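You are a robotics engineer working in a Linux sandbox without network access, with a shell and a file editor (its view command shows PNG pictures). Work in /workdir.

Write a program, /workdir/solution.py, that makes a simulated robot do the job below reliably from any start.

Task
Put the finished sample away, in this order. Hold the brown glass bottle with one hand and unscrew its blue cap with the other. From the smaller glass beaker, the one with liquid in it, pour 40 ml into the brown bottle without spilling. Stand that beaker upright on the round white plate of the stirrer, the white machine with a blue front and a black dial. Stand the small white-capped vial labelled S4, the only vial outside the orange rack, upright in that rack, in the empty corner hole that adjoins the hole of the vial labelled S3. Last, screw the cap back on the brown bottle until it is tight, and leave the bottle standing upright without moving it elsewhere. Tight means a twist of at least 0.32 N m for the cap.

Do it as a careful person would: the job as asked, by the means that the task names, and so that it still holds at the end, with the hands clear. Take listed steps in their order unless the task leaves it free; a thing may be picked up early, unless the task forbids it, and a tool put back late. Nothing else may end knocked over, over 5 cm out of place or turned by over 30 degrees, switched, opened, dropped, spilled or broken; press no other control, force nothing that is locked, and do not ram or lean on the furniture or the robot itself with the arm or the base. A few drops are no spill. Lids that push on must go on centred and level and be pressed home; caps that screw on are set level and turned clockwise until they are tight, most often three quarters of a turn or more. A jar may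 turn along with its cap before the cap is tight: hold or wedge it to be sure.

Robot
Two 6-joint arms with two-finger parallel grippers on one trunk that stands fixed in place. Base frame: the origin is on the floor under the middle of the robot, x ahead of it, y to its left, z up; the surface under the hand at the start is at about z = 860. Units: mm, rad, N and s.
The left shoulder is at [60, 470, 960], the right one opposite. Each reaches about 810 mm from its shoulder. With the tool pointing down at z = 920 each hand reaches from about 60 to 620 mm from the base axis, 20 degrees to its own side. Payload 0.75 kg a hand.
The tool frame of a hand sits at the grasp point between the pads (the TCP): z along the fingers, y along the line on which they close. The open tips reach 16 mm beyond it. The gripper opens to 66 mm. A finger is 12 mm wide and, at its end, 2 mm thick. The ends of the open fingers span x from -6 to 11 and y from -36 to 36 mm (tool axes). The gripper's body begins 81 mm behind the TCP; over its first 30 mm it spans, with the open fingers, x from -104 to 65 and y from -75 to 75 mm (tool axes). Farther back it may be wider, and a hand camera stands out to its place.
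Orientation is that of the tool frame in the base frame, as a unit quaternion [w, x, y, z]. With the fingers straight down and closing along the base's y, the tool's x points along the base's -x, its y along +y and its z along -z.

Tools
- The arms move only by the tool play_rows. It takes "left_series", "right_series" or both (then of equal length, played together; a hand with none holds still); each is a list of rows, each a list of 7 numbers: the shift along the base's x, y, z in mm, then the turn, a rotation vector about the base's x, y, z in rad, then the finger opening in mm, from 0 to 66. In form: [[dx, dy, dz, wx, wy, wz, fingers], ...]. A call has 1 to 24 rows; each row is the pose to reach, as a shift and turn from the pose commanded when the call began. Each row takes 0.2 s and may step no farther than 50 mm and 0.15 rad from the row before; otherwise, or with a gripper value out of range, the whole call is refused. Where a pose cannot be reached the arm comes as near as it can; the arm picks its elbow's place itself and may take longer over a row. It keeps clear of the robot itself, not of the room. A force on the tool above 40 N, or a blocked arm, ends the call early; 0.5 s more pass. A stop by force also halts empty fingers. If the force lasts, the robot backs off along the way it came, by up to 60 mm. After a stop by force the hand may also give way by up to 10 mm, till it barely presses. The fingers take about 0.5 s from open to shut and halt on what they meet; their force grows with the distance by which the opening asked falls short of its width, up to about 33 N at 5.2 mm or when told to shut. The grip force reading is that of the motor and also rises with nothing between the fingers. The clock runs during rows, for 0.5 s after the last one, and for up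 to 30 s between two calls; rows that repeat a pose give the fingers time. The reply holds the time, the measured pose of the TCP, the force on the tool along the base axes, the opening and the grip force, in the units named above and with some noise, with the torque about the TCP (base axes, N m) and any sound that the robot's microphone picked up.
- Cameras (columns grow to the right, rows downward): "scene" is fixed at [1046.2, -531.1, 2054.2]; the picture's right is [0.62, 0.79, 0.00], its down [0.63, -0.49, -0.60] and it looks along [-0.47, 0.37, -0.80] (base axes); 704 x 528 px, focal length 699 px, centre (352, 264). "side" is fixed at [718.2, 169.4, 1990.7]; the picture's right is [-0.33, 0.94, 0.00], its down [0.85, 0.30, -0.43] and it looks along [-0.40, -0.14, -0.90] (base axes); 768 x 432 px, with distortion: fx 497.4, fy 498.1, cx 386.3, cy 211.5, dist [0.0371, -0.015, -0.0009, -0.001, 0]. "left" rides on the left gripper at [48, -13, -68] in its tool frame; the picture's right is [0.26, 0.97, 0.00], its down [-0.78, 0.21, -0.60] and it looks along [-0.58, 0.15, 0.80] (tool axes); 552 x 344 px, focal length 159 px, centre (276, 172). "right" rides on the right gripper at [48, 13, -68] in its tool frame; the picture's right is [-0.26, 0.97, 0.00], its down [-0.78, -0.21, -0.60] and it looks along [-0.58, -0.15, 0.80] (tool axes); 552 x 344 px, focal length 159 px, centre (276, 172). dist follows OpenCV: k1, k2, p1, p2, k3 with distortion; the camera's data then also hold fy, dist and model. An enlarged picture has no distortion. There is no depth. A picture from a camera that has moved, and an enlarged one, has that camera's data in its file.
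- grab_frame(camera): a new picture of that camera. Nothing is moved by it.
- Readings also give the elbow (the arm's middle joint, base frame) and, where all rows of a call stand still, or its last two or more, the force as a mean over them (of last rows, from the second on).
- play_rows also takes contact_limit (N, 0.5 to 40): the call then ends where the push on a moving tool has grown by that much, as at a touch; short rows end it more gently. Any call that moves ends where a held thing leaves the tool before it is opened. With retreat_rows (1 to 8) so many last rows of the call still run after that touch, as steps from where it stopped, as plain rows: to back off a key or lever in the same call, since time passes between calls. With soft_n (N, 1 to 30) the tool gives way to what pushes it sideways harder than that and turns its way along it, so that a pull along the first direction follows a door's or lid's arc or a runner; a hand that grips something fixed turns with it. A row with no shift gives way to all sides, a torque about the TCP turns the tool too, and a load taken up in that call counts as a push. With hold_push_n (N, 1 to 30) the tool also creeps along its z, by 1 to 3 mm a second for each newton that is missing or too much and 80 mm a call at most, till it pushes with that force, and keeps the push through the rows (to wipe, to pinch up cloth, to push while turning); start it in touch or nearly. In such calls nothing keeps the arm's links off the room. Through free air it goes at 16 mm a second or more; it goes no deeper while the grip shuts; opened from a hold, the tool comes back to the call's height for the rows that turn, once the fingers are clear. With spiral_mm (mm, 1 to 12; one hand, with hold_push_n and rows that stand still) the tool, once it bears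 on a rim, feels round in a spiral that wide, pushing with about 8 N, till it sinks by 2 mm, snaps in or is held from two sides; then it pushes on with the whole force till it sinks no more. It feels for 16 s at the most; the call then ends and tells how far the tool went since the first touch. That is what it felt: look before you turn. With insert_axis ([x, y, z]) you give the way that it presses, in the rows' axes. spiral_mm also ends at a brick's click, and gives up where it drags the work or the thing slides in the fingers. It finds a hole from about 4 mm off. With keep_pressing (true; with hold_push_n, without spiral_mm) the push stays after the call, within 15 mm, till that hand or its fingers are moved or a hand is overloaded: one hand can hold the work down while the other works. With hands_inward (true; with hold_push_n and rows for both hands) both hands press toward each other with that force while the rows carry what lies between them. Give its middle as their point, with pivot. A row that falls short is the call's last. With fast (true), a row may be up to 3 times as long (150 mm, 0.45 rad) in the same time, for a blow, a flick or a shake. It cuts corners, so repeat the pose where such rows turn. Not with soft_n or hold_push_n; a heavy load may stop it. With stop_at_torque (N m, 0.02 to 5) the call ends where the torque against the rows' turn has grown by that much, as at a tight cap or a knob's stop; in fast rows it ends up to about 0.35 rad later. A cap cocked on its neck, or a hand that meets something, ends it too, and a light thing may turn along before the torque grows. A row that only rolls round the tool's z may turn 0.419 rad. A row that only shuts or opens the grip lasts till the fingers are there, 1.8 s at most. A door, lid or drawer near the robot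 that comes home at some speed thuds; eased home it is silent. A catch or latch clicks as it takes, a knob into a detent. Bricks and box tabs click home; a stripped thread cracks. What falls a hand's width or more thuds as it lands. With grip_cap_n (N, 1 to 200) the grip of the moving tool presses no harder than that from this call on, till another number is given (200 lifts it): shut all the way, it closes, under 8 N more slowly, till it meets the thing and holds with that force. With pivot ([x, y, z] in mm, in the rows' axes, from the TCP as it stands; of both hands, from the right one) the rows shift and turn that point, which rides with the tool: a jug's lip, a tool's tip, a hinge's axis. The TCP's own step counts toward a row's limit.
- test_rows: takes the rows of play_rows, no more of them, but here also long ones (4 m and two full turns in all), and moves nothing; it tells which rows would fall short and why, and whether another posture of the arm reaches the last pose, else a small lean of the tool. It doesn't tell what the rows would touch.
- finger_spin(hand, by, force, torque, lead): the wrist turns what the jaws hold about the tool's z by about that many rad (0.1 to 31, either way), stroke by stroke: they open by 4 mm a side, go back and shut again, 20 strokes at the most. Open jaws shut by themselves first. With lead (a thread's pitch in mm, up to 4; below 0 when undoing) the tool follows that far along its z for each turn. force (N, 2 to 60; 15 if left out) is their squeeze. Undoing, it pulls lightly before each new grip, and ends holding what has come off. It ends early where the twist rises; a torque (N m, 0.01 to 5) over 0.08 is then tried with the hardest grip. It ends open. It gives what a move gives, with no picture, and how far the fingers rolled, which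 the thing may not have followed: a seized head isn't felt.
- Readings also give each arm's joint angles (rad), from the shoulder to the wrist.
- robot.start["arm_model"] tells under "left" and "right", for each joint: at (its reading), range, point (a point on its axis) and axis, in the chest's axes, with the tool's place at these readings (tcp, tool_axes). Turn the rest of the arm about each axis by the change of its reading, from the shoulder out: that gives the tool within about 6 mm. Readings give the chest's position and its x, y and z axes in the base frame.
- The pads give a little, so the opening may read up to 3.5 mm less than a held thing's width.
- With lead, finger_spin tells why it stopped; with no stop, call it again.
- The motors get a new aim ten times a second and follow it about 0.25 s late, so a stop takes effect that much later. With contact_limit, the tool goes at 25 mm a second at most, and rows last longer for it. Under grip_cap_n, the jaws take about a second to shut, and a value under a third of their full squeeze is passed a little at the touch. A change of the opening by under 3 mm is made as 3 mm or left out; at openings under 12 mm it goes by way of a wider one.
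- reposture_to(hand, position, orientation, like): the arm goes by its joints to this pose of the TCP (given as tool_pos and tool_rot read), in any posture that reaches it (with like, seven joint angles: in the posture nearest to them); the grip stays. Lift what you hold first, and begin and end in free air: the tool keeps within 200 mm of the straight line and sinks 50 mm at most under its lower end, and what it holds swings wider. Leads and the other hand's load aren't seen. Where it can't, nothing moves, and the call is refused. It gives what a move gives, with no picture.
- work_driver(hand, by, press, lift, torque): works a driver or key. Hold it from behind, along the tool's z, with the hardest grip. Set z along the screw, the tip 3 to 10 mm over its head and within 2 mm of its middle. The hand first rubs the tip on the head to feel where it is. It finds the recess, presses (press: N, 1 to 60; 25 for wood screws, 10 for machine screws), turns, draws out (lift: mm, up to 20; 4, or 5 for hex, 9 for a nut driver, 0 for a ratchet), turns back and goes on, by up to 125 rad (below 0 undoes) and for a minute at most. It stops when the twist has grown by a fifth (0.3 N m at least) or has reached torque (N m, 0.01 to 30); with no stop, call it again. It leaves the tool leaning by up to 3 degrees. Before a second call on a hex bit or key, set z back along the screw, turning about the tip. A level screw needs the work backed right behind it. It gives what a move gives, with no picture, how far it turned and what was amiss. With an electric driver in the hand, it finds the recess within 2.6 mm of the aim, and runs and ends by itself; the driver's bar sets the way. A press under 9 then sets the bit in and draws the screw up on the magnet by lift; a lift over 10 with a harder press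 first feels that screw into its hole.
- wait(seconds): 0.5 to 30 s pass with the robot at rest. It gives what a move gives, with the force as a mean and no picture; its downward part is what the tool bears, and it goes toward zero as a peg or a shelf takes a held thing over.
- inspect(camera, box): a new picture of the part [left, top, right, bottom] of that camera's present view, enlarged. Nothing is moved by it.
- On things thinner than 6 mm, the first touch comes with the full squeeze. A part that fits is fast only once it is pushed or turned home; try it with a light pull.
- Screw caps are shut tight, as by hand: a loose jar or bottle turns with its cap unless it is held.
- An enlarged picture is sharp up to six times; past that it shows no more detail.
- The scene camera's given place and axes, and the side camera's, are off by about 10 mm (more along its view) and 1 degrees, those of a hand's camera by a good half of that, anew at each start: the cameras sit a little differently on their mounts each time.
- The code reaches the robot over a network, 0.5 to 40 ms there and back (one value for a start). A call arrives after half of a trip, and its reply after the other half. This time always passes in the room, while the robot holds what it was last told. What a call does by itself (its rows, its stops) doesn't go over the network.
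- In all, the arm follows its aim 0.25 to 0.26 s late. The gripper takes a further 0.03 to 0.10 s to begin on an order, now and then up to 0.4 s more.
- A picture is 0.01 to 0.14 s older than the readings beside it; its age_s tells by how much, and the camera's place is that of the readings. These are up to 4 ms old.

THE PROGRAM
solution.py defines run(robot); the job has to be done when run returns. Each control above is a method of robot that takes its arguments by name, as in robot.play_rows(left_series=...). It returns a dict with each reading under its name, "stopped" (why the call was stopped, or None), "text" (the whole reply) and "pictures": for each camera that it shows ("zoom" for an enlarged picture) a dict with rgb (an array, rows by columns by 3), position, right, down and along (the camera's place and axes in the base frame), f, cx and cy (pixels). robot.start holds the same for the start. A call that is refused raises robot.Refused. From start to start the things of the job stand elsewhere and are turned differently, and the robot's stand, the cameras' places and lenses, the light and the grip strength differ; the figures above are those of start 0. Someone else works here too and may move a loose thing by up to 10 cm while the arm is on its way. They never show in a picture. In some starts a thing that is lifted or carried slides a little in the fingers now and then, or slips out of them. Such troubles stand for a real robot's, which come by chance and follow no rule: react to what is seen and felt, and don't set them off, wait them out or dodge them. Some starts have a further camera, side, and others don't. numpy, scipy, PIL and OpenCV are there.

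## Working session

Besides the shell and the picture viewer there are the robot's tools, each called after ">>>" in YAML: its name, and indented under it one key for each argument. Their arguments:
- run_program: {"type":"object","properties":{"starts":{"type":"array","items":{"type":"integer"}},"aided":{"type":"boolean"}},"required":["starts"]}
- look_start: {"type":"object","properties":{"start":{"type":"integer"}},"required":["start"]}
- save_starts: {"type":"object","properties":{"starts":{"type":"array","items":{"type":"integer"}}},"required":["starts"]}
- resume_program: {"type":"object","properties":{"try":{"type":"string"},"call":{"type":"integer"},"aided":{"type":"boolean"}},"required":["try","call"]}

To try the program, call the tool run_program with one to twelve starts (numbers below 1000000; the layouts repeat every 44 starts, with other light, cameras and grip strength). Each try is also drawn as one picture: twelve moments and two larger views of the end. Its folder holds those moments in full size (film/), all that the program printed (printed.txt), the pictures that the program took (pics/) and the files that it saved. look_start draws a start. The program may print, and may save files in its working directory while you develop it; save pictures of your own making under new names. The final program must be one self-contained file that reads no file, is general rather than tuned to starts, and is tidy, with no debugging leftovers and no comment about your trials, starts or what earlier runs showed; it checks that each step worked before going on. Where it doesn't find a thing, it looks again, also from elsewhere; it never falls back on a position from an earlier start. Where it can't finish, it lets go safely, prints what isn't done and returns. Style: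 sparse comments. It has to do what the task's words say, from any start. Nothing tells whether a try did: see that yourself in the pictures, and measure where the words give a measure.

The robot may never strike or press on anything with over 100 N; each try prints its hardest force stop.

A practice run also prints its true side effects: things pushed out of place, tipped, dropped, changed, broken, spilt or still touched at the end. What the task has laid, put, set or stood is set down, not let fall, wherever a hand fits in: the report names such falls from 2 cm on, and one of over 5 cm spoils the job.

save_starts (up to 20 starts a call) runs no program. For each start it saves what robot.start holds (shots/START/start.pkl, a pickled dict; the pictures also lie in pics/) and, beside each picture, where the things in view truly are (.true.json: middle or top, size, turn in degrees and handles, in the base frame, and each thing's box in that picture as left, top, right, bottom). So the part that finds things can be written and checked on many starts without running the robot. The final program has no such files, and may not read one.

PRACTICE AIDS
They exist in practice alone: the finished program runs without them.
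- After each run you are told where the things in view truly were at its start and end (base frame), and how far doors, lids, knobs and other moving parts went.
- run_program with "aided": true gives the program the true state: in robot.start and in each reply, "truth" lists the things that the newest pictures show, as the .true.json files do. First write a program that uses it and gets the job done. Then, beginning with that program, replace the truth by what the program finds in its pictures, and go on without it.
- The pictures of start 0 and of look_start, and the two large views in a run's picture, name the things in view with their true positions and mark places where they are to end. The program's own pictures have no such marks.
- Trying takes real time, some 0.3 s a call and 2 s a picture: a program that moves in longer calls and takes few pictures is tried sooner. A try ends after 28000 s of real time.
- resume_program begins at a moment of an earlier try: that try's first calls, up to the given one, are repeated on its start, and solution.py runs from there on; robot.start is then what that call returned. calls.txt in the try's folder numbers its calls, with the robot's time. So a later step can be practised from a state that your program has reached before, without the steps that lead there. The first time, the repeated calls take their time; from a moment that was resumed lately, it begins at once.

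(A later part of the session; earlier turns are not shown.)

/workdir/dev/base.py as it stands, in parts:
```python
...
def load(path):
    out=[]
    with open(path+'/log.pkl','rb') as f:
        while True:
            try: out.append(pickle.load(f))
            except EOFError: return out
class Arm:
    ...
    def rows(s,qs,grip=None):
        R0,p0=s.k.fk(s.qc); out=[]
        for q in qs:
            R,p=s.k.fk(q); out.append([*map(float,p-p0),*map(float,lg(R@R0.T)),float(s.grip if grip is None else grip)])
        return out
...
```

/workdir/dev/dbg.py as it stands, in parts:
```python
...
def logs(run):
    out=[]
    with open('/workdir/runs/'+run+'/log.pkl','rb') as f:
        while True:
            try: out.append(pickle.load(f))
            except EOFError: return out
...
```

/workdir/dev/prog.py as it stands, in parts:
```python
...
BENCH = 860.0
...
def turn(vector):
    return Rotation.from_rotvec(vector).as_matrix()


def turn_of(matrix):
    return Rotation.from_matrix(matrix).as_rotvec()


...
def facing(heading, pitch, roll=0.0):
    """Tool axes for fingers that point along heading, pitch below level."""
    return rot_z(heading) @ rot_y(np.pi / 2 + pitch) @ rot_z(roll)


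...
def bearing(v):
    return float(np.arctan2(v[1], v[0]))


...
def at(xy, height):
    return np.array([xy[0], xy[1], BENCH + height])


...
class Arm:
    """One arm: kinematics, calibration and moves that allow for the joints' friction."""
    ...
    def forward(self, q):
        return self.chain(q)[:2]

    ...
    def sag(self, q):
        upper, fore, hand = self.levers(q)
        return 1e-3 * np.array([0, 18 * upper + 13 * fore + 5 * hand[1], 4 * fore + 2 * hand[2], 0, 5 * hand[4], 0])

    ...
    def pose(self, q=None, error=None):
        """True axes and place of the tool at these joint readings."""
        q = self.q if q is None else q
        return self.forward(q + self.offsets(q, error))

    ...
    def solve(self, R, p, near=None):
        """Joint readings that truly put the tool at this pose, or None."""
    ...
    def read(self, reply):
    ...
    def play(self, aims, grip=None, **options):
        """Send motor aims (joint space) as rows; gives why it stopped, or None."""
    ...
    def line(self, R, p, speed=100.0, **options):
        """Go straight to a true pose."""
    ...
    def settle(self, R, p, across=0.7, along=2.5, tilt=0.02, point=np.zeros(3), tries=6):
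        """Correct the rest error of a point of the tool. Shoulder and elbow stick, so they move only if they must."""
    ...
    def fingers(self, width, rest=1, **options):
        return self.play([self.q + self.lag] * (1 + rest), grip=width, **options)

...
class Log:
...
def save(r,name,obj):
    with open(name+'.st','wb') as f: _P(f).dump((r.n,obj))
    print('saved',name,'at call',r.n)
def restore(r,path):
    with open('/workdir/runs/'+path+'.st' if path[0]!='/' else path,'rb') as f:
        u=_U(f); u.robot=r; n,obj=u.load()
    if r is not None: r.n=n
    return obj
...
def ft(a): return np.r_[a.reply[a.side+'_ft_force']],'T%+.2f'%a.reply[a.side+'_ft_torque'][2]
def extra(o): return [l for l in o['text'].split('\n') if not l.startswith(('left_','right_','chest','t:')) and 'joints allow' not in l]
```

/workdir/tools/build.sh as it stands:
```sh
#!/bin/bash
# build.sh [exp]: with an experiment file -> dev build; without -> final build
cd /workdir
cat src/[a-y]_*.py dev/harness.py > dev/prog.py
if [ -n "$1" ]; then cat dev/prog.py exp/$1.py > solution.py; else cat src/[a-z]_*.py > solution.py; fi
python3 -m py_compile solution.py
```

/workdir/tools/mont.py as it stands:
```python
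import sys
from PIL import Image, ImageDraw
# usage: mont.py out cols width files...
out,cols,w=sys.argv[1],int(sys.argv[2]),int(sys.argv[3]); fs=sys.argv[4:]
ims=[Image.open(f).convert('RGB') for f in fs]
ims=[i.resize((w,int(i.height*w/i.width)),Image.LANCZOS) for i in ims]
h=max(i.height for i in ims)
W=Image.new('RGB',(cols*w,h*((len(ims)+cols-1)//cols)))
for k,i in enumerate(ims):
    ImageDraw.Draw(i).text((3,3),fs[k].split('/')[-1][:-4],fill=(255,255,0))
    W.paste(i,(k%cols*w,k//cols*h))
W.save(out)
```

>>> resume_program:
  try: "015_start12"
  call: 347
  aided: true

```text
start 12: the program ran to its end; ended at 545 s after 92 calls; force stops 1, the hardest at 40 N; side effects: none; picture: runs/016_start12/film.png
truly, at the start (base frame, mm): lab bottle middle [349.0, -109.0, 928.0], turned 161.0 degrees; small beaker middle [377.0, -206.0, 896.0], turned 101.0 degrees; stirrer plate top [700.0, -120.0, 930.0], turned -90.0 degrees; sample vial middle [400.0, 100.0, 888.0], turned -90.0 degrees; vial rack back third hole top [583.0, 134.0, 864.0], turned -87.0 degrees; measuring cylinder middle [540.0, -440.0, 985.0], turned -90.0 degrees; jar lid middle [535.0, -620.0, 929.0], turned -100.0 degrees; weighing dish middle [538.0, -535.0, 871.0], turned -90.0 degrees; fluorescence detector zero key middle [601.0, 641.0, 992.0], slid to -0.0 (shut 0.0, open 1.0); salt jar middle [535.0, -620.0, 896.0], turned -100.0 degrees; glass syringe middle [537.0, 374.0, 865.0], turned 86.0 degrees; cap middle [349.0, -109.0, 989.0], turned 161.0 degrees; fluorescence detector read key middle [601.0, 641.0, 961.0], slid to -0.0 (shut 0.0, open 1.0); cell lid middle [694.0, 511.0, 1059.0], turned to -0.0 degrees (shut 0.0, open 120.0); bottle cap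 middle [560.0, -735.0, 983.0], turned -80.0 degrees; mixer cup middle [630.0, -330.0, 951.0], slid to -0.0 (shut 0.0, open 4.0)
truly, at the end (base frame, mm): lab bottle middle [352.0, -108.0, 928.0], turned 158.0 degrees; small beaker middle [701.0, -120.0, 966.0], turned 114.0 degrees; stirrer plate top [700.0, -120.0, 930.0], turned -90.0 degrees; sample vial middle [586.0, 133.0, 892.0], turned -78.0 degrees; vial rack back third hole top [584.0, 134.0, 864.0], turned -87.0 degrees; medium beaker middle [535.0, -110.0, 907.0], turned -70.0 degrees; stir bar middle [538.0, -11.0, 864.0], turned -70.0 degrees; vial cap middle [542.0, 132.0, 918.0], turned -84.0 degrees; cap middle [487.0, -270.0, 884.0], turned 112.0 degrees; sample vial middle [542.0, 132.0, 892.0], turned -84.0 degrees; stirrer dial middle [586.0, -159.0, 894.0], turned to 0.0 degrees (shut 0.0, open 180.0); vial cap middle [539.0, 174.0, 918.0], turned -92.0 degrees; sponge middle [536.0, -255.0, 873.0]; sample vial middle [539.0, 174.0, 892.0], turned -92.0 degrees; vial cap middle [586.0, 133.0, 918.0], turned -78.0 degrees; bottle cap middle [650.0, 5.0, 1023.0], turned -90.0 degrees
truly, parts that move: fluorescence detector zero key slides from 0 (shut) to 1 (open) mm: -0 at the start, -0 to -0 on the way, -0 at the end; fluorescence detector read key slides from 0 (shut) to 1 (open) mm: -0 at the start, -0 to -0 on the way, -0 at the end; cell lid turns from 0 (shut) to 120 (open) degrees: -0 at the start, -0 to -0 on the way, -0 at the end; mixer cup slides from 0 (shut) to 4 (open) mm: -0 at the start, -0 to -0 on the way, -0 at the end; spare computer power button slides from 0 (shut) to 2 (open) mm: -0 at the start, -0 to -0 on the way, -0 at the end; stirrer dial turns from 0 (shut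) to 180 (open) degrees: 0 at the start, 0 to 0 on the way, 0 at the end
 25.3] T-0.04 (994.0, 85, 2, 162)
142 [  1.2   1.  155.6] [ 1.8  2.6 30.1] T-0.12 (993.0, 86, 4, 162)
139 [  2.6   1.6 148.7] [-1.7  0.5 33.1] T+0.02 (977.0, 92, 24, 162)
136 [  3.1   2.3 147.8] [0.9 2.4 3.4] T-0.01 (976.0, 93, 26, 162)
0.51 [  4.7   0.7 148.6] [ 1.1 -1.7  0.4] T+0.09 (977.0, 65, 26, 161) 
1.01 [  6.7  -1.6 149.3] [2.  0.7 3. ] T+0.05 (975.0, 38, 29, 161) 
1.51 [  8.4  -4.6 149.6] [-2.  -8.5  3. ] T+0.25 (975.0, 11, 31, 161) 
1.66 [  9.2  -6.  149.9] [ 0.7 -8.4  5.5] T+0.31 (975.0, 3, 31, 161) 
1.80 [ 11.   -7.3 149.8] [10.2  2.5 12.2] T+0.26 (975.0, -5, 32, 162) 
1.97 [  8.7  -4.3 150.2] [7.4 2.5 9.3] T+0.02 (975.0, -14, 32, 162) 
2.48 [  7.7  -4.4 149.9] [ 8.5  3.2 12.5] T+0.02 (974.0, -42, 33, 162) 
2.98 [  5.4  -3.1 148.8] [-0.3 -3.8  3.9] T+0.27 (973.0, -70, 35, 162) 
regrip (978.0, 15, 32, 162)
0.14 [  1.7  -1.7 147.4] [ 15.4 -10.   23. ] T+0.16 (978.0, 8, 33, 160) 
0.28 [  0.5  -1.  147.6] [14.8 -8.6 21.7] T+0.33 (979.0, 0, 33, 159) 
0.40 [ -0.1  -1.1 147.7] [17.8 -7.7 24.7] T+0.60 (979.0, -5, 32, 159) 
0.58 [ -0.7  -0.8 147.1] [15.8 -6.4 23.9] T+0.19 (978.0, -15, 32, 159) 
0.72 [ -1.4   0.  147.1] [15.9 -5.6 24.6] T+0.39 (978.0, -23, 32, 159) 
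0.87 [ -1.9   0.  147.4] [16.9 -5.9 26.1] T+0.34 (978.0, -31, 33, 159) 
1.03 [ -2.4   0.4 147.4] [12.9 -8.6 21.5] T+0.06 (977.0, -39, 32, 159) 
1.26 [ -4.1   1.1 148.1] [ -8.  -11.8  -4.5] T-0.04 (978.0, -51, 33, 159) stopped in row 4 (right hand): the torque grew by the amount asked; the commanded pose is now the measured one
1.75 [ -4.3   2.5 148.3] [-4.9 -6.2 -4.6] T+0.11 (978.0, -79, 34, 160) 
2.24 [ -4.8   3.6 150.8] [-5.  -6.5 -2.5] T+0.35 (981.0, -106, 31, 160) 
2.41 [ -4.3   2.7 151.4] [-3.9 -3.1 -0.2] T+0.04 (982.0, -116, 31, 160) 
2.89 [ -3.2  -1.3 153.3] [-2.1 -6.2  7.2] T+0.25 (984.0, -144, 29, 160) 
regrip (859.0, 112, 146, 161)
0.08 [ -0.8   0.6 144.3] [-1.9 -0.4  0.9] T-0.30 (859.0, 112, 146, 160) stopped in row 2 (right hand): the torque grew by the amount asked; the commanded pose is now the measured one
0.14 [ -1.3  -0.2 144.1] [3.8 6.5 3.8] T-0.42 (859.0, 112, 146, 160) stopped in row 2 (right hand): the torque grew by the amount asked; the commanded pose is now the measured one
0.24 [ -1.9  -0.1 144.3] [1.1 0.8 1.1] T+0.31 (859.0, 112, 146, 160) 
0.38 [ -2.8  -0.3 144.3] [1.6 1.  1.7] T+0.49 (859.0, 112, 146, 160) 
0.49 [ -3.5  -0.1 144.1] [-1.1 -0.7  1.4] T+1.07 (859.0, 112, 146, 158) 
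(859.0, 112, 146, 158) ['stops so far: 1, the hardest at 40 N']
(859.0, 112, 146, 158)
```

```bash
cd /workdir; head -4 runs/016_start12/printed.txt; python3 tools/mont.py v/a.png 3 640 runs/015_start12/{c0,c1,c2,b0,v5,h4}.png
```

```text
160 [  0.2  -0.7 160.9] [12.8 17.2  5.9] T-0.02 (1000.0, 85, 1, 162)
152 [ -0.2  -0.9 157.3] [ 5.5  7.2 13.3] T-0.07 (996.0, 85, 1, 162)
146 [  0.6  -0.1 156.1] [ 8.4 11.2 25.3] T-0.04 (994.0, 85, 2, 162)
142 [  1.2   1.  155.6] [ 1.8  2.6 30.1] T-0.12 (993.0, 86, 4, 162)
```

View /workdir/v/a.png

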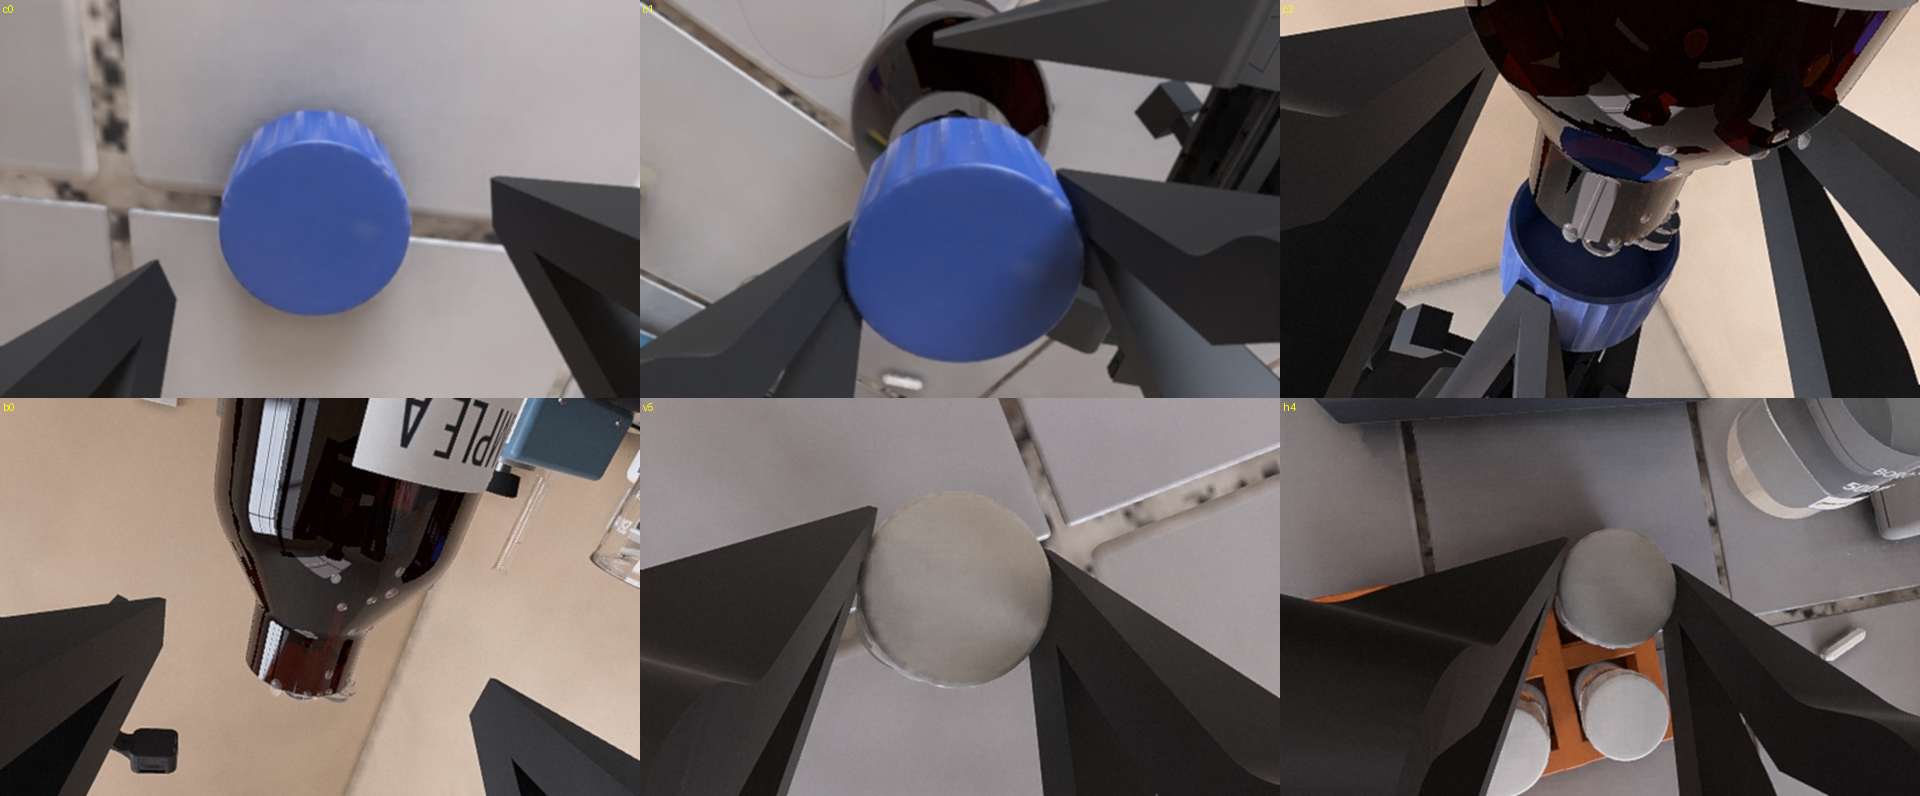

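```bash
cd /workdir; cat > exp/e10.py <<'EOF'
def run(robot):
    r=Log(robot); b,L,Rt,B=restore(r,'015_start12/capover')
    hd=bearing(B-Rt.base)
    def cap(): 
        r.grab_frame(camera='scene'); t=r.truth['cap']; return int(t['foot_top_z'][0]),int(t['yaw']),t['tilt'],int(r.truth['lab bottle']['yaw'])
    def R(roll): return facing(hd,np.pi/2,roll)
    Rt.line(R(0),at(B,160),speed=15)
    Rt.read(r.play_rows(right_series=[[0,0,0,0,0,0,0]]*2,hold_push_n=5,spiral_mm=4)); Rt.lag=np.zeros(6)
    print(Rt.pose()[1]-at(B,0),*ft(Rt),cap(),extra(Rt.reply)); save(r,'seated',(b,L,Rt,B))
    def spin(a,**kw):
        q=Rt.q.copy(); n=int(abs(a)/.1)+1; aims=[q+Rt.lag+[0,0,0,0,0,a*(k+1)/n] for k in range(n)]
        return Rt.play(aims,**kw)
    if Rt.pose()[1][2]>BENCH+150: return
    for stroke in range(4):
        while Rt.q[5]<2.7:
            s=spin(.6 if abs(Rt.reply['right_ft_torque'][2])<.15 else .15,stop_at_torque=.5); print('%.2f'%Rt.q[5],*(Rt.pose()[1]-at(B,0)).round(),int(ft(Rt)[0][2]),ft(Rt)[1],*cap(),(s or '')[:9])
            if abs(Rt.reply['right_ft_torque'][2])>.7: break
        if abs(Rt.reply['right_ft_torque'][2])>.7: break
        p=Rt.pose()[1]; Rt.line(*Rt.pose()); Rt.fingers(56,rest=2); Rt.line(R(Rt.q[5]),p+[0,0,1],speed=20); Rt.line(R(0),p+[0,0,1]); Rt.settle(R(0),p); Rt.fingers(0,rest=3); print('regrip',cap())
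    spin(-.05); Rt.fingers(60,rest=2); print(cap(),extra(Rt.reply)); Rt.line(Rt.pose()[0],at(B,220))
    L.fingers(66,rest=3); Rr,p=L.pose(); L.line(Rr,p-90*Rr[:,2]); print(cap())
EOF
tools/build.sh e10
```

```text
(no output)
```

>>> resume_program:
  try: "015_start12"
  call: 347
  aided: true

```text
start 12: the program crashed; ended at 508 s after 38 calls; force stops 0; side effects: reagent is still touched; picture: runs/017_start12/film.png
truly, at the start (base frame, mm): lab bottle middle [349.0, -109.0, 928.0], turned 161.0 degrees; small beaker middle [377.0, -206.0, 896.0], turned 101.0 degrees; stirrer plate top [700.0, -120.0, 930.0], turned -90.0 degrees; sample vial middle [400.0, 100.0, 888.0], turned -90.0 degrees; vial rack back third hole top [583.0, 134.0, 864.0], turned -87.0 degrees; measuring cylinder middle [540.0, -440.0, 985.0], turned -90.0 degrees; jar lid middle [535.0, -620.0, 929.0], turned -100.0 degrees; weighing dish middle [538.0, -535.0, 871.0], turned -90.0 degrees; fluorescence detector zero key middle [601.0, 641.0, 992.0], slid to -0.0 (shut 0.0, open 1.0); salt jar middle [535.0, -620.0, 896.0], turned -100.0 degrees; glass syringe middle [537.0, 374.0, 865.0], turned 86.0 degrees; cap middle [349.0, -109.0, 989.0], turned 161.0 degrees; fluorescence detector read key middle [601.0, 641.0, 961.0], slid to -0.0 (shut 0.0, open 1.0); cell lid middle [694.0, 511.0, 1059.0], turned to -0.0 degrees (shut 0.0, open 120.0); bottle cap middle [560.0, -735.0, 983.0], turned -80.0 degrees; mixer cup middle [630.0, -330.0, 951.0], slid to -0.0 (shut 0.0, open 4.0)
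truly, at the end (base frame, mm): lab bottle middle [349.0, -113.0, 928.0], turned 161.0 degrees; small beaker middle [701.0, -120.0, 966.0], turned 114.0 degrees; stirrer plate top [700.0, -120.0, 930.0], turned -90.0 degrees; sample vial middle [586.0, 133.0, 892.0], turned -78.0 degrees; vial rack back third hole top [584.0, 134.0, 864.0], turned -87.0 degrees; cap middle [349.0, -113.0, 992.0], turned 121.0 degrees; medium beaker middle [535.0, -110.0, 907.0], turned -70.0 degrees; stir bar middle [538.0, -11.0, 864.0], turned -70.0 degrees; sponge middle [525.0, -250.0, 873.0]; stirrer dial middle [586.0, -159.0, 894.0], turned to 0.0 degrees (shut 0.0, open 180.0); vial cap middle [542.0, 132.0, 918.0], turned -84.0 degrees; sample vial middle [542.0, 132.0, 892.0], turned -84.0 degrees; bottle cap middle [650.0, 5.0, 1023.0], turned -90.0 degrees; pure water bottle middle [650.0, 5.0, 946.0], turned -90.0 degrees; vial cap middle [586.0, 133.0, 918.0], turned -78.0 degrees; vial cap middle [539.0, 174.0, 918.0], turned -92.0 degrees
truly, parts that move: fluorescence detector zero key slides from 0 (shut) to 1 (open) mm: -0 at the start, -0 to -0 on the way, -0 at the end; fluorescence detector read key slides from 0 (shut) to 1 (open) mm: -0 at the start, -0 to -0 on the way, -0 at the end; cell lid turns from 0 (shut) to 120 (open) degrees: -0 at the start, -0 to -0 on the way, -0 at the end; mixer cup slides from 0 (shut) to 4 (open) mm: -0 at the start, -0 to -0 on the way, -0 at the end; stirrer dial turns from 0 (shut) to 180 (open) degrees: 0 at the start, 0 to 0 on the way, 0 at the end
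[  0.5  -3.  143.6] [3.8 5.  3.3] T-0.02 (980, 86, 6, 162) ['the right tool went since the first touch: [0.7, -2.1, -13.9]', 'stopped in row 2 (right hand): it sank and bears again, or is held from two sides; the commanded pose is now the measured one']
saved seated at call 350
0.60 1.0 -3.0 144.0 -1 T+0.15 979 53 7 162 
0.76 1.0 -3.0 144.0 -2 T+0.08 979 44 7 162 
1.35 1.0 -3.0 144.0 -1 T+0.06 978 10 8 162 
1.94 1.0 -4.0 143.0 9 T+0.17 978 -24 9 161 
2.10 1.0 -4.0 143.0 4 T+0.14 978 -33 7 161 
2.70 1.0 -4.0 142.0 2 T+0.07 978 -67 7 161 
regrip (980, -68, 0, 161)
0.61 1.0 -3.0 142.0 0 T+0.11 980 -102 0 161 
1.21 1.0 -3.0 141.0 0 T+0.13 980 -136 0 161 
1.81 1.0 -3.0 141.0 -1 T+0.10 979 -170 0 161 
2.41 1.0 -3.0 141.0 0 T+0.12 979 155 0 161 
3.01 1.0 -3.0 140.0 1 T+0.06 979 121 0 161 
Traceback (most recent call last):
  File "solution.py", line 655, in run
    p=Rt.pose()[1]; Rt.line(*Rt.pose()); Rt.fingers(56,rest=2); Rt.line(R(Rt.q[5]),p+[0,0,1],speed=20); Rt.line(R(0),p+[0,0,1]); Rt.settle(R(0),p); Rt.fingers(0,rest=3); print('regrip',cap())
                                                                ~~~~~~~^^^^^^^^^^^^^^^^^^^^^^^^^^^^^^^
  File "solution.py", line 281, in line
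    raise Failed(f'the {self.side} hand does not reach {np.round(p)}')
<run_path>.Failed: the right hand does not reach [ 347. -107. 1001.]
```

```bash
cd /workdir; cat > exp/e11.py <<'EOF'
def run(robot):
    r=Log(robot); b,L,Rt,B=restore(r,'017_start12/seated')
    hd=bearing(B-Rt.base)
    def cap(): 
        r.grab_frame(camera='scene'); t=r.truth['cap']; return int(t['foot_top_z'][0]),int(t['yaw']),t['tilt'],int(r.truth['lab bottle']['yaw'])
    def R(roll): return facing(hd,np.pi/2,roll)
    def spin(a,**kw):
        q=Rt.q.copy(); n=int(abs(a)/.1)+1; aims=[q+Rt.lag+[0,0,0,0,0,a*(k+1)/n] for k in range(n)]
        return Rt.play(aims,**kw)
    T=lambda: abs(Rt.reply['right_ft_torque'][2])
    p=Rt.pose()[1]; p[2]=BENCH+142; hit=False
    for stroke in range(6):
        Rt.fingers(56,rest=2); Rt.line(R(0),p); Rt.settle(R(0),p); Rt.fingers(0,rest=3); print('regrip',cap())
        while Rt.q[5]<2.6 and T()<.9:
            s=spin(min(.06 if hit else 3,2.7-Rt.q[5]),**({} if hit else dict(stop_at_torque=.3))); print('%.2f'%Rt.q[5],*(Rt.pose()[1]-at(B,0)).round(),int(ft(Rt)[0][2]),ft(Rt)[1],*cap(),(s or '')[:17],*([] if s else extra(Rt.reply)))
            hit=hit or bool(s)
        if T()>=.9: break
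    spin(-.05); Rt.fingers(60,rest=2); print(cap(),extra(Rt.reply)); Rt.line(Rt.pose()[0],at(B,220))
    L.fingers(66,rest=3); Rr,p=L.pose(); L.line(Rr,p-90*Rr[:,2]); print(cap())
EOF
tools/build.sh e11
```

```text
(no output)
```

>>> resume_program:
  try: "017_start12"
  call: 350
  aided: true

```text
start 12: the program ran to its end; ended at 529 s after 47 calls; force stops 0; side effects: none; picture: runs/018_start12/film.png
truly, at the start (base frame, mm): lab bottle middle [349.0, -109.0, 928.0], turned 161.0 degrees; small beaker middle [377.0, -206.0, 896.0], turned 101.0 degrees; stirrer plate top [700.0, -120.0, 930.0], turned -90.0 degrees; sample vial middle [400.0, 100.0, 888.0], turned -90.0 degrees; vial rack back third hole top [583.0, 134.0, 864.0], turned -87.0 degrees; measuring cylinder middle [540.0, -440.0, 985.0], turned -90.0 degrees; jar lid middle [535.0, -620.0, 929.0], turned -100.0 degrees; weighing dish middle [538.0, -535.0, 871.0], turned -90.0 degrees; fluorescence detector zero key middle [601.0, 641.0, 992.0], slid to -0.0 (shut 0.0, open 1.0); salt jar middle [535.0, -620.0, 896.0], turned -100.0 degrees; glass syringe middle [537.0, 374.0, 865.0], turned 86.0 degrees; cap middle [349.0, -109.0, 989.0], turned 161.0 degrees; fluorescence detector read key middle [601.0, 641.0, 961.0], slid to -0.0 (shut 0.0, open 1.0); cell lid middle [694.0, 511.0, 1059.0], turned to -0.0 degrees (shut 0.0, open 120.0); bottle cap middle [560.0, -735.0, 983.0], turned -80.0 degrees; mixer cup middle [630.0, -330.0, 951.0], slid to -0.0 (shut 0.0, open 4.0)
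truly, at the end (base frame, mm): lab bottle middle [345.0, -117.0, 928.0], turned 155.0 degrees; small beaker middle [701.0, -120.0, 966.0], turned 114.0 degrees; stirrer plate top [700.0, -120.0, 930.0], turned -90.0 degrees; sample vial middle [586.0, 133.0, 892.0], turned -78.0 degrees; vial rack back third hole top [584.0, 134.0, 864.0], turned -87.0 degrees; cap middle [345.0, -117.0, 989.0], turned 7.0 degrees; medium beaker middle [535.0, -110.0, 907.0], turned -70.0 degrees; stir bar middle [538.0, -11.0, 864.0], turned -70.0 degrees; vial cap middle [542.0, 132.0, 918.0], turned -84.0 degrees; sample vial middle [542.0, 132.0, 892.0], turned -84.0 degrees; stirrer dial middle [586.0, -159.0, 894.0], turned to 0.0 degrees (shut 0.0, open 180.0); sponge middle [525.0, -250.0, 873.0]; vial cap middle [539.0, 174.0, 918.0], turned -92.0 degrees; sample vial middle [539.0, 174.0, 892.0], turned -92.0 degrees; bottle cap middle [650.0, 5.0, 1023.0], turned -90.0 degrees; vial cap middle [586.0, 133.0, 918.0], turned -78.0 degrees
truly, parts that move: fluorescence detector zero key slides from 0 (shut) to 1 (open) mm: -0 at the start, -0 to -0 on the way, -0 at the end; fluorescence detector read key slides from 0 (shut) to 1 (open) mm: -0 at the start, -0 to -0 on the way, -0 at the end; cell lid turns from 0 (shut) to 120 (open) degrees: -0 at the start, -0 to -0 on the way, -0 at the end; mixer cup slides from 0 (shut) to 4 (open) mm: -0 at the start, -0 to -0 on the way, -0 at the end; stirrer dial turns from 0 (shut) to 180 (open) degrees: 0 at the start, 0 to 0 on the way, 0 at the end
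regrip (980, 86, 0, 162)
2.69 1.0 -2.0 140.0 6 T+0.04 979 -68 1 162 
regrip (979, -68, 0, 162)
2.71 -2.0 -4.0 143.0 -3 T+0.09 979 138 1 161 
regrip (977, 138, 0, 161)
1.99 1.0 -3.0 142.0 -4 T-0.46 976 25 2 161 stopped in row 21
1.98 1.0 -3.0 142.0 0 T+0.39 976 25 2 161 
2.03 0.0 -3.0 142.0 -1 T+0.73 975 23 2 161 
2.08 0.0 -3.0 142.0 -3 T+0.73 975 20 2 160 
2.13 0.0 -3.0 142.0 0 T+0.77 975 17 2 159 
2.20 0.0 -3.0 142.0 2 T+0.75 975 13 2 159 
2.26 0.0 -3.0 142.0 2 T+0.83 975 10 2 158 
2.32 -0.0 -3.0 142.0 -3 T+0.90 975 7 2 155 
(976, 7, 2, 155) []
(976, 7, 0, 155)
```

```bash
cd /workdir; cat > dev/an4.py <<'EOF'
from dbg import *
import types
np.set_printoptions(precision=1,suppress=True,linewidth=200)
chain=[('008_start12',44),('009_start12',56),('010_start12',134),('011_start12',150),('012_start12',176),('013_start12',242),('014_start12',291),('015_start12',347)]
st=pickle.load(open('/workdir/shots/12/start.pkl','rb'))
rob=types.SimpleNamespace(start=st)
A={s:Arm(rob,s) for s in ('left','right')}
cmd={s:A[s].forward(A[s].q) for s in A}
calls=[];lo=0
for run,n in chain:
    calls+=[l for l in logs(run) if lo<l['n']<=n and l['call']!='start']; lo=n
D=[]
for l in calls:
    if l['call']!='play_rows': continue
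    for s in A:
        if s+'_series' not in l['kw']: continue
        a=A[s]; q0=a.q.copy(); a.read(l['out']); rows=np.array(l['kw'][s+'_series'])
        R,p=cmd[s]; c0=a.solve(R,p,q0)
        cs=[a.solve(turn(w[3:6])@R,p+w[:3],a.q) for w in rows]
        cmd[s]=(turn(rows[-1,3:6])@R,p+rows[-1,:3])
        if l['out']['stopped']: cmd[s]=a.forward(a.q); continue
        if c0 is None or any(c is None for c in cs): continue
        D.append(dict(n=l['n'],s=s,q=a.q.copy(),dq=a.q-q0,dc=cs[-1]-c0,lag=cs[-1]-a.q+a.sag(a.q),sag=a.sag(a.q),rows=len(rows),c=cs))
pickle.dump(D,open('fr.pkl','wb'))
for d in D:
    if 250<d['n']<268 or 305<d['n']<322: print(d['n'],d['s'][0],d['rows'],'q',d['q'][1:3].round(2).tolist(),'dc',d['dc'][[1,2,4]]*1e3,'dq',d['dq'][[1,2,4]]*1e3,'lag',d['lag'][[1,2,4]]*1e3)
for s in A:
  for j in range(6):
    o=[]
    for sg in (1,-1):
        x=np.array([d['lag'][j]*1e3 for d in D if d['s']==s and 0.002<sg*d['dq'][j]<0.1]); y=np.array([d['lag'][j]*1e3 for d in D if d['s']==s and sg*d['dq'][j]>0.1])
        o.append('small n%d %.1f±%.1f big n%d %.1f±%.1f'%(len(x),np.median(x),x.std(),len(y),np.median(y),y.std()))
    print(s,j,*o,sep=' | ')
EOF
cd dev; python3 an4.py 2>&1 | grep -v Warn
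```

```text
251 r 12 q [0.88, 0.7] dc [ 323.3 -383.5   61. ] dq [ 326.5 -383.2   56.5] lag [ 28.8 -18.4  15.9]
252 r 2 q [0.88, 0.7] dc [11.5 -8.9 20.8] dq [ 8.  -1.9 11.3] lag [ 32.2 -25.4  25.4]
253 r 2 q [0.89, 0.7] dc [-30.   -1.7   1.6] dq [ 1.  -2.8 10. ] lag [  1.2 -24.3  17. ]
254 r 2 q [0.89, 0.69] dc [-3.3 -3.  -5.2] dq [-0.1 -2.   0.1] lag [ -1.9 -25.4  11.7]
255 r 2 q [0.88, 0.69] dc [-2.2 -2.4 -2.6] dq [ -0.8  -0.1 -12.2] lag [ -3.3 -27.6  21.4]
256 r 2 q [0.88, 0.69] dc [10.3 -0.6  5.6] dq [-0.2 -2.5 12.1] lag [  7.3 -25.8  14.9]
258 r 7 q [0.88, 0.75] dc [-25.3  75.1 -67.2] dq [ -6.5  56.2 -57.3] lag [-11.7  -6.8   5.1]
260 r 2 q [0.87, 0.79] dc [ -5.2  18.2 -18.8] dq [-10.8  39.  -38.5] lag [ -6.1 -27.6  24.9]
262 r 2 q [0.87, 0.79] dc [ 30.9 -14.   11.1] dq [-0.2 -0.4  1.8] lag [ 25.  -41.3  34.2]
264 r 5 q [0.87, 0.77] dc [ 8.7 -6.1  0.6] dq [  1.6 -15.7  13.7] lag [ 32.1 -31.7  21.1]
266 r 7 q [0.87, 0.79] dc [  8.1  30.1 -22.3] dq [  1.3  22.  -28. ] lag [ 39.  -23.6  26.9]
308 l 6 q [0.51, 1.39] dc [ 13.5  19.3 -31.2] dq [ 16.5  13.8 -20.9] lag [ 21.3  17.2 -29.1]
310 l 5 q [0.51, 1.4] dc [  9.6  11.9 -25.1] dq [  7.4  12.1 -28.1] lag [ 23.5  16.9 -26. ]
312 l 5 q [0.52, 1.42] dc [ 10.2  11.1 -19.9] dq [  6.6  20.1 -29.9] lag [ 27.1   7.9 -16. ]
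314 l 5 q [0.53, 1.41] dc [  7.8 -13.7 -10.8] dq [ 12.2 -10.7   0.2] lag [ 22.8   4.9 -27.1]
316 l 5 q [0.53, 1.42] dc [ -1.3  25.5 -10.6] dq [  1.5   4.  -10.4] lag [ 20.1  26.3 -27.2]
318 l 5 q [0.53, 1.43] dc [10.6 11.1 -7.2] dq [ -1.8  13.1 -22.9] lag [ 32.4  24.4 -11.6]
left | 0 | small n15 1.3±3.8 big n4 1.9±1.8 | small n12 -0.0±3.3 big n4 0.4±1.7
left | 1 | small n10 23.9±2.8 big n13 21.2±3.0 | small n8 -9.3±10.8 big n12 -15.8±5.1
left | 2 | small n13 12.8±9.5 big n12 13.5±6.8 | small n8 -1.6±5.8 big n11 2.4±9.3
left | 3 | small n25 12.9±24.3 big n5 18.9±30.6 | small n18 7.2±13.6 big n7 22.2±41.6
left | 4 | small n8 13.2±15.8 big n15 -14.0±16.8 | small n15 -16.0±15.3 big n13 -3.0±16.8
left | 5 | small n9 -6.3±6.4 big n11 -12.2±22.0 | small n20 -19.8±24.2 big n10 -10.3±41.6
right | 0 | small n18 -0.3±2.5 big n5 -2.0±3.0 | small n22 -3.4±3.4 big n9 -3.9±3.6
right | 1 | small n21 27.2±8.3 big n13 26.0±6.6 | small n10 -17.8±9.9 big n16 -6.5±3.3
right | 2 | small n21 3.0±18.3 big n17 2.6±14.0 | small n27 -7.7±14.6 big n17 -14.5±12.0
right | 3 | small n39 0.9±5.1 big n7 -0.4±19.3 | small n30 1.8±4.6 big n7 1.6±17.1
right | 4 | small n43 -2.4±18.0 big n16 10.8±11.3 | small n36 -11.3±20.3 big n15 0.2±16.4
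right | 5 | small n26 1.4±3.4 big n15 2.4±7.3 | small n31 -1.6±3.1 big n26 -7.8±16.7
```

```bash
cd /workdir; cat > exp/e12.py <<'EOF'
def run(robot):
    r=Log(robot); b,L,Rt,B=restore(r,'014_start12/overvial')
    H=at((580.5,141.3),0); R=facing(bearing(H-L.base)+.2,np.radians(50),np.pi)
    L.line(R,at(H,150))
    out=[]
    for j,step in ((2,.004),(1,.005),(4,.003)):
        q0=L.q.copy(); c=L.q+L.lag-L.sag(L.q); c0=c.copy(); seq=[]
        for s in [1]*12+[-1]*14+[1]*8:
            c2=c.copy(); c2[j]+=s*step; Ra,pa=L.forward(c); Rb,pb=L.forward(c2); c=c2
            L.read(r.play_rows(left_series=[[*map(float,pb-pa),*map(float,turn_of(Rb@Ra.T)),66]]))
            seq.append(np.r_[(c-c0)[j],(L.q-q0)[[1,2,4]]]*1e3)
        print('joint',j); 
        for row in np.array(seq).T: print(' '.join('%d'%round(v) for v in row))
EOF
tools/build.sh e12
```

```text
(no output)
```

>>> resume_program:
  try: "014_start12"
  call: 291

```text
start 12: the program ran to its end; ended at 459 s after 103 calls; force stops 0; side effects: none; picture: runs/019_start12/film.png
truly, at the start (base frame, mm): lab bottle middle [349.0, -109.0, 928.0], turned 161.0 degrees; small beaker middle [377.0, -206.0, 896.0], turned 101.0 degrees; stirrer plate top [700.0, -120.0, 930.0], turned -90.0 degrees; sample vial middle [400.0, 100.0, 888.0], turned -90.0 degrees; vial rack back third hole top [583.0, 134.0, 864.0], turned -87.0 degrees; measuring cylinder middle [540.0, -440.0, 985.0], turned -90.0 degrees; jar lid middle [535.0, -620.0, 929.0], turned -100.0 degrees; weighing dish middle [538.0, -535.0, 871.0], turned -90.0 degrees; fluorescence detector zero key middle [601.0, 641.0, 992.0], slid to -0.0 (shut 0.0, open 1.0); salt jar middle [535.0, -620.0, 896.0], turned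 -100.0 degrees; glass syringe middle [537.0, 374.0, 865.0], turned 86.0 degrees; cap middle [349.0, -109.0, 989.0], turned 161.0 degrees; fluorescence detector read key middle [601.0, 641.0, 961.0], slid to -0.0 (shut 0.0, open 1.0); cell lid middle [694.0, 511.0, 1059.0], turned to -0.0 degrees (shut 0.0, open 120.0); bottle cap middle [560.0, -735.0, 983.0], turned -80.0 degrees; mixer cup middle [630.0, -330.0, 951.0], slid to -0.0 (shut 0.0, open 4.0)
truly, at the end (base frame, mm): lab bottle middle [347.0, -111.0, 928.0], turned 163.0 degrees; small beaker middle [701.0, -120.0, 966.0], turned 114.0 degrees; stirrer plate top [700.0, -120.0, 930.0], turned -90.0 degrees; sample vial middle [400.0, 100.0, 888.0], turned -90.0 degrees; vial rack back third hole top [583.0, 134.0, 864.0], turned -87.0 degrees; vial cap middle [581.0, 176.0, 918.0], turned -76.0 degrees; vial cap middle [541.0, 132.0, 918.0], turned -84.0 degrees; vial cap middle [539.0, 174.0, 918.0], turned -92.0 degrees; sample vial middle [581.0, 176.0, 892.0], turned -76.0 degrees; sample vial middle [541.0, 132.0, 892.0], turned -84.0 degrees; vial cap middle [537.0, 216.0, 918.0], turned -100.0 degrees; sample vial middle [539.0, 174.0, 892.0], turned -92.0 degrees; spare computer power button middle [684.0, 182.0, 1028.0], slid to -0.0 (shut 0.0, open 2.0); vial rack middle [560.0, 175.0, 873.0], turned -87.0 degrees; sample vial middle [537.0, 216.0, 892.0], turned -100.0 degrees; bottle cap middle [650.0, 5.0, 1023.0], turned -90.0 degrees
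truly, parts that move: fluorescence detector zero key slides from 0 (shut) to 1 (open) mm: -0 at the start, -0 to -0 on the way, -0 at the end; fluorescence detector read key slides from 0 (shut) to 1 (open) mm: -0 at the start, -0 to -0 on the way, -0 at the end; cell lid turns from 0 (shut) to 120 (open) degrees: -0 at the start, -0 to -0 on the way, -0 at the end; mixer cup slides from 0 (shut) to 4 (open) mm: -0 at the start, -0 to -0 on the way, -0 at the end; spare computer power button slides from 0 (shut) to 2 (open) mm: -0 at the start, -0 to -0 on the way, -0 at the end
joint 2
4 8 12 16 20 24 28 32 36 40 44 48 44 40 36 32 28 24 20 16 12 8 4 0 -4 -8 -4 0 4 8 12 16 20 24
0 1 1 3 3 3 4 3 5 5 5 5 6 7 7 6 7 7 7 7 7 7 8 7 8 8 8 8 8 8 8 9 10 10
0 0 0 1 6 10 18 20 21 22 26 27 28 27 27 27 24 19 14 14 7 4 -5 -7 -11 -13 -13 -12 -11 -7 -6 -2 1 5
0 1 3 3 1 1 0 0 0 0 3 3 4 5 7 7 7 7 9 3 3 3 8 8 8 1 0 0 0 0 3 3 3 3
joint 1
5 10 15 20 25 30 35 40 45 50 55 60 55 50 45 40 35 30 25 20 15 10 5 0 -5 -10 -5 0 5 10 15 20 25 30
0 3 8 13 21 23 31 37 40 46 52 54 55 55 55 54 54 54 54 53 53 46 44 39 34 28 28 28 28 28 28 28 28 28
1 2 3 4 5 4 5 5 5 5 5 5 5 5 5 5 5 5 5 5 5 5 5 5 4 5 4 5 5 5 5 5 5 5
2 0 -2 -2 -2 -2 4 5 0 0 0 0 0 4 7 7 2 4 0 0 2 0 2 2 2 4 4 4 4 4 5 -2 -2 -2
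joint 4
3 6 9 12 15 18 21 24 27 30 33 36 33 30 27 24 21 18 15 12 9 6 3 0 -3 -6 -3 0 3 6 9 12 15 18
0 0 0 0 1 1 1 1 1 1 2 2 3 3 3 3 3 3 5 5 5 5 5 5 5 5 6 6 6 6 6 6 6 6
0 0 0 0 0 0 0 -1 -1 0 -1 -1 0 0 -1 -1 -1 -2 -5 -4 -3 -4 -5 -5 -5 -5 -6 -5 -5 -4 -3 -4 -4 -3
0 7 7 14 13 14 23 24 24 33 33 33 33 33 33 31 31 32 25 18 18 18 18 18 9 9 6 2 2 2 12 13 13 12
```

```bash
cd /workdir; python3 tools/mont.py v/a.png 3 620 runs/012_start12/{k0,k1,p0}.png runs/013_start12/{q0,p0}.png runs/014_start12/plate_r2.png; df -h . | tail -1; du -sh runs
```

```text
/dev/vda        252G  2.5G   79G   4% /
796M	runs
```

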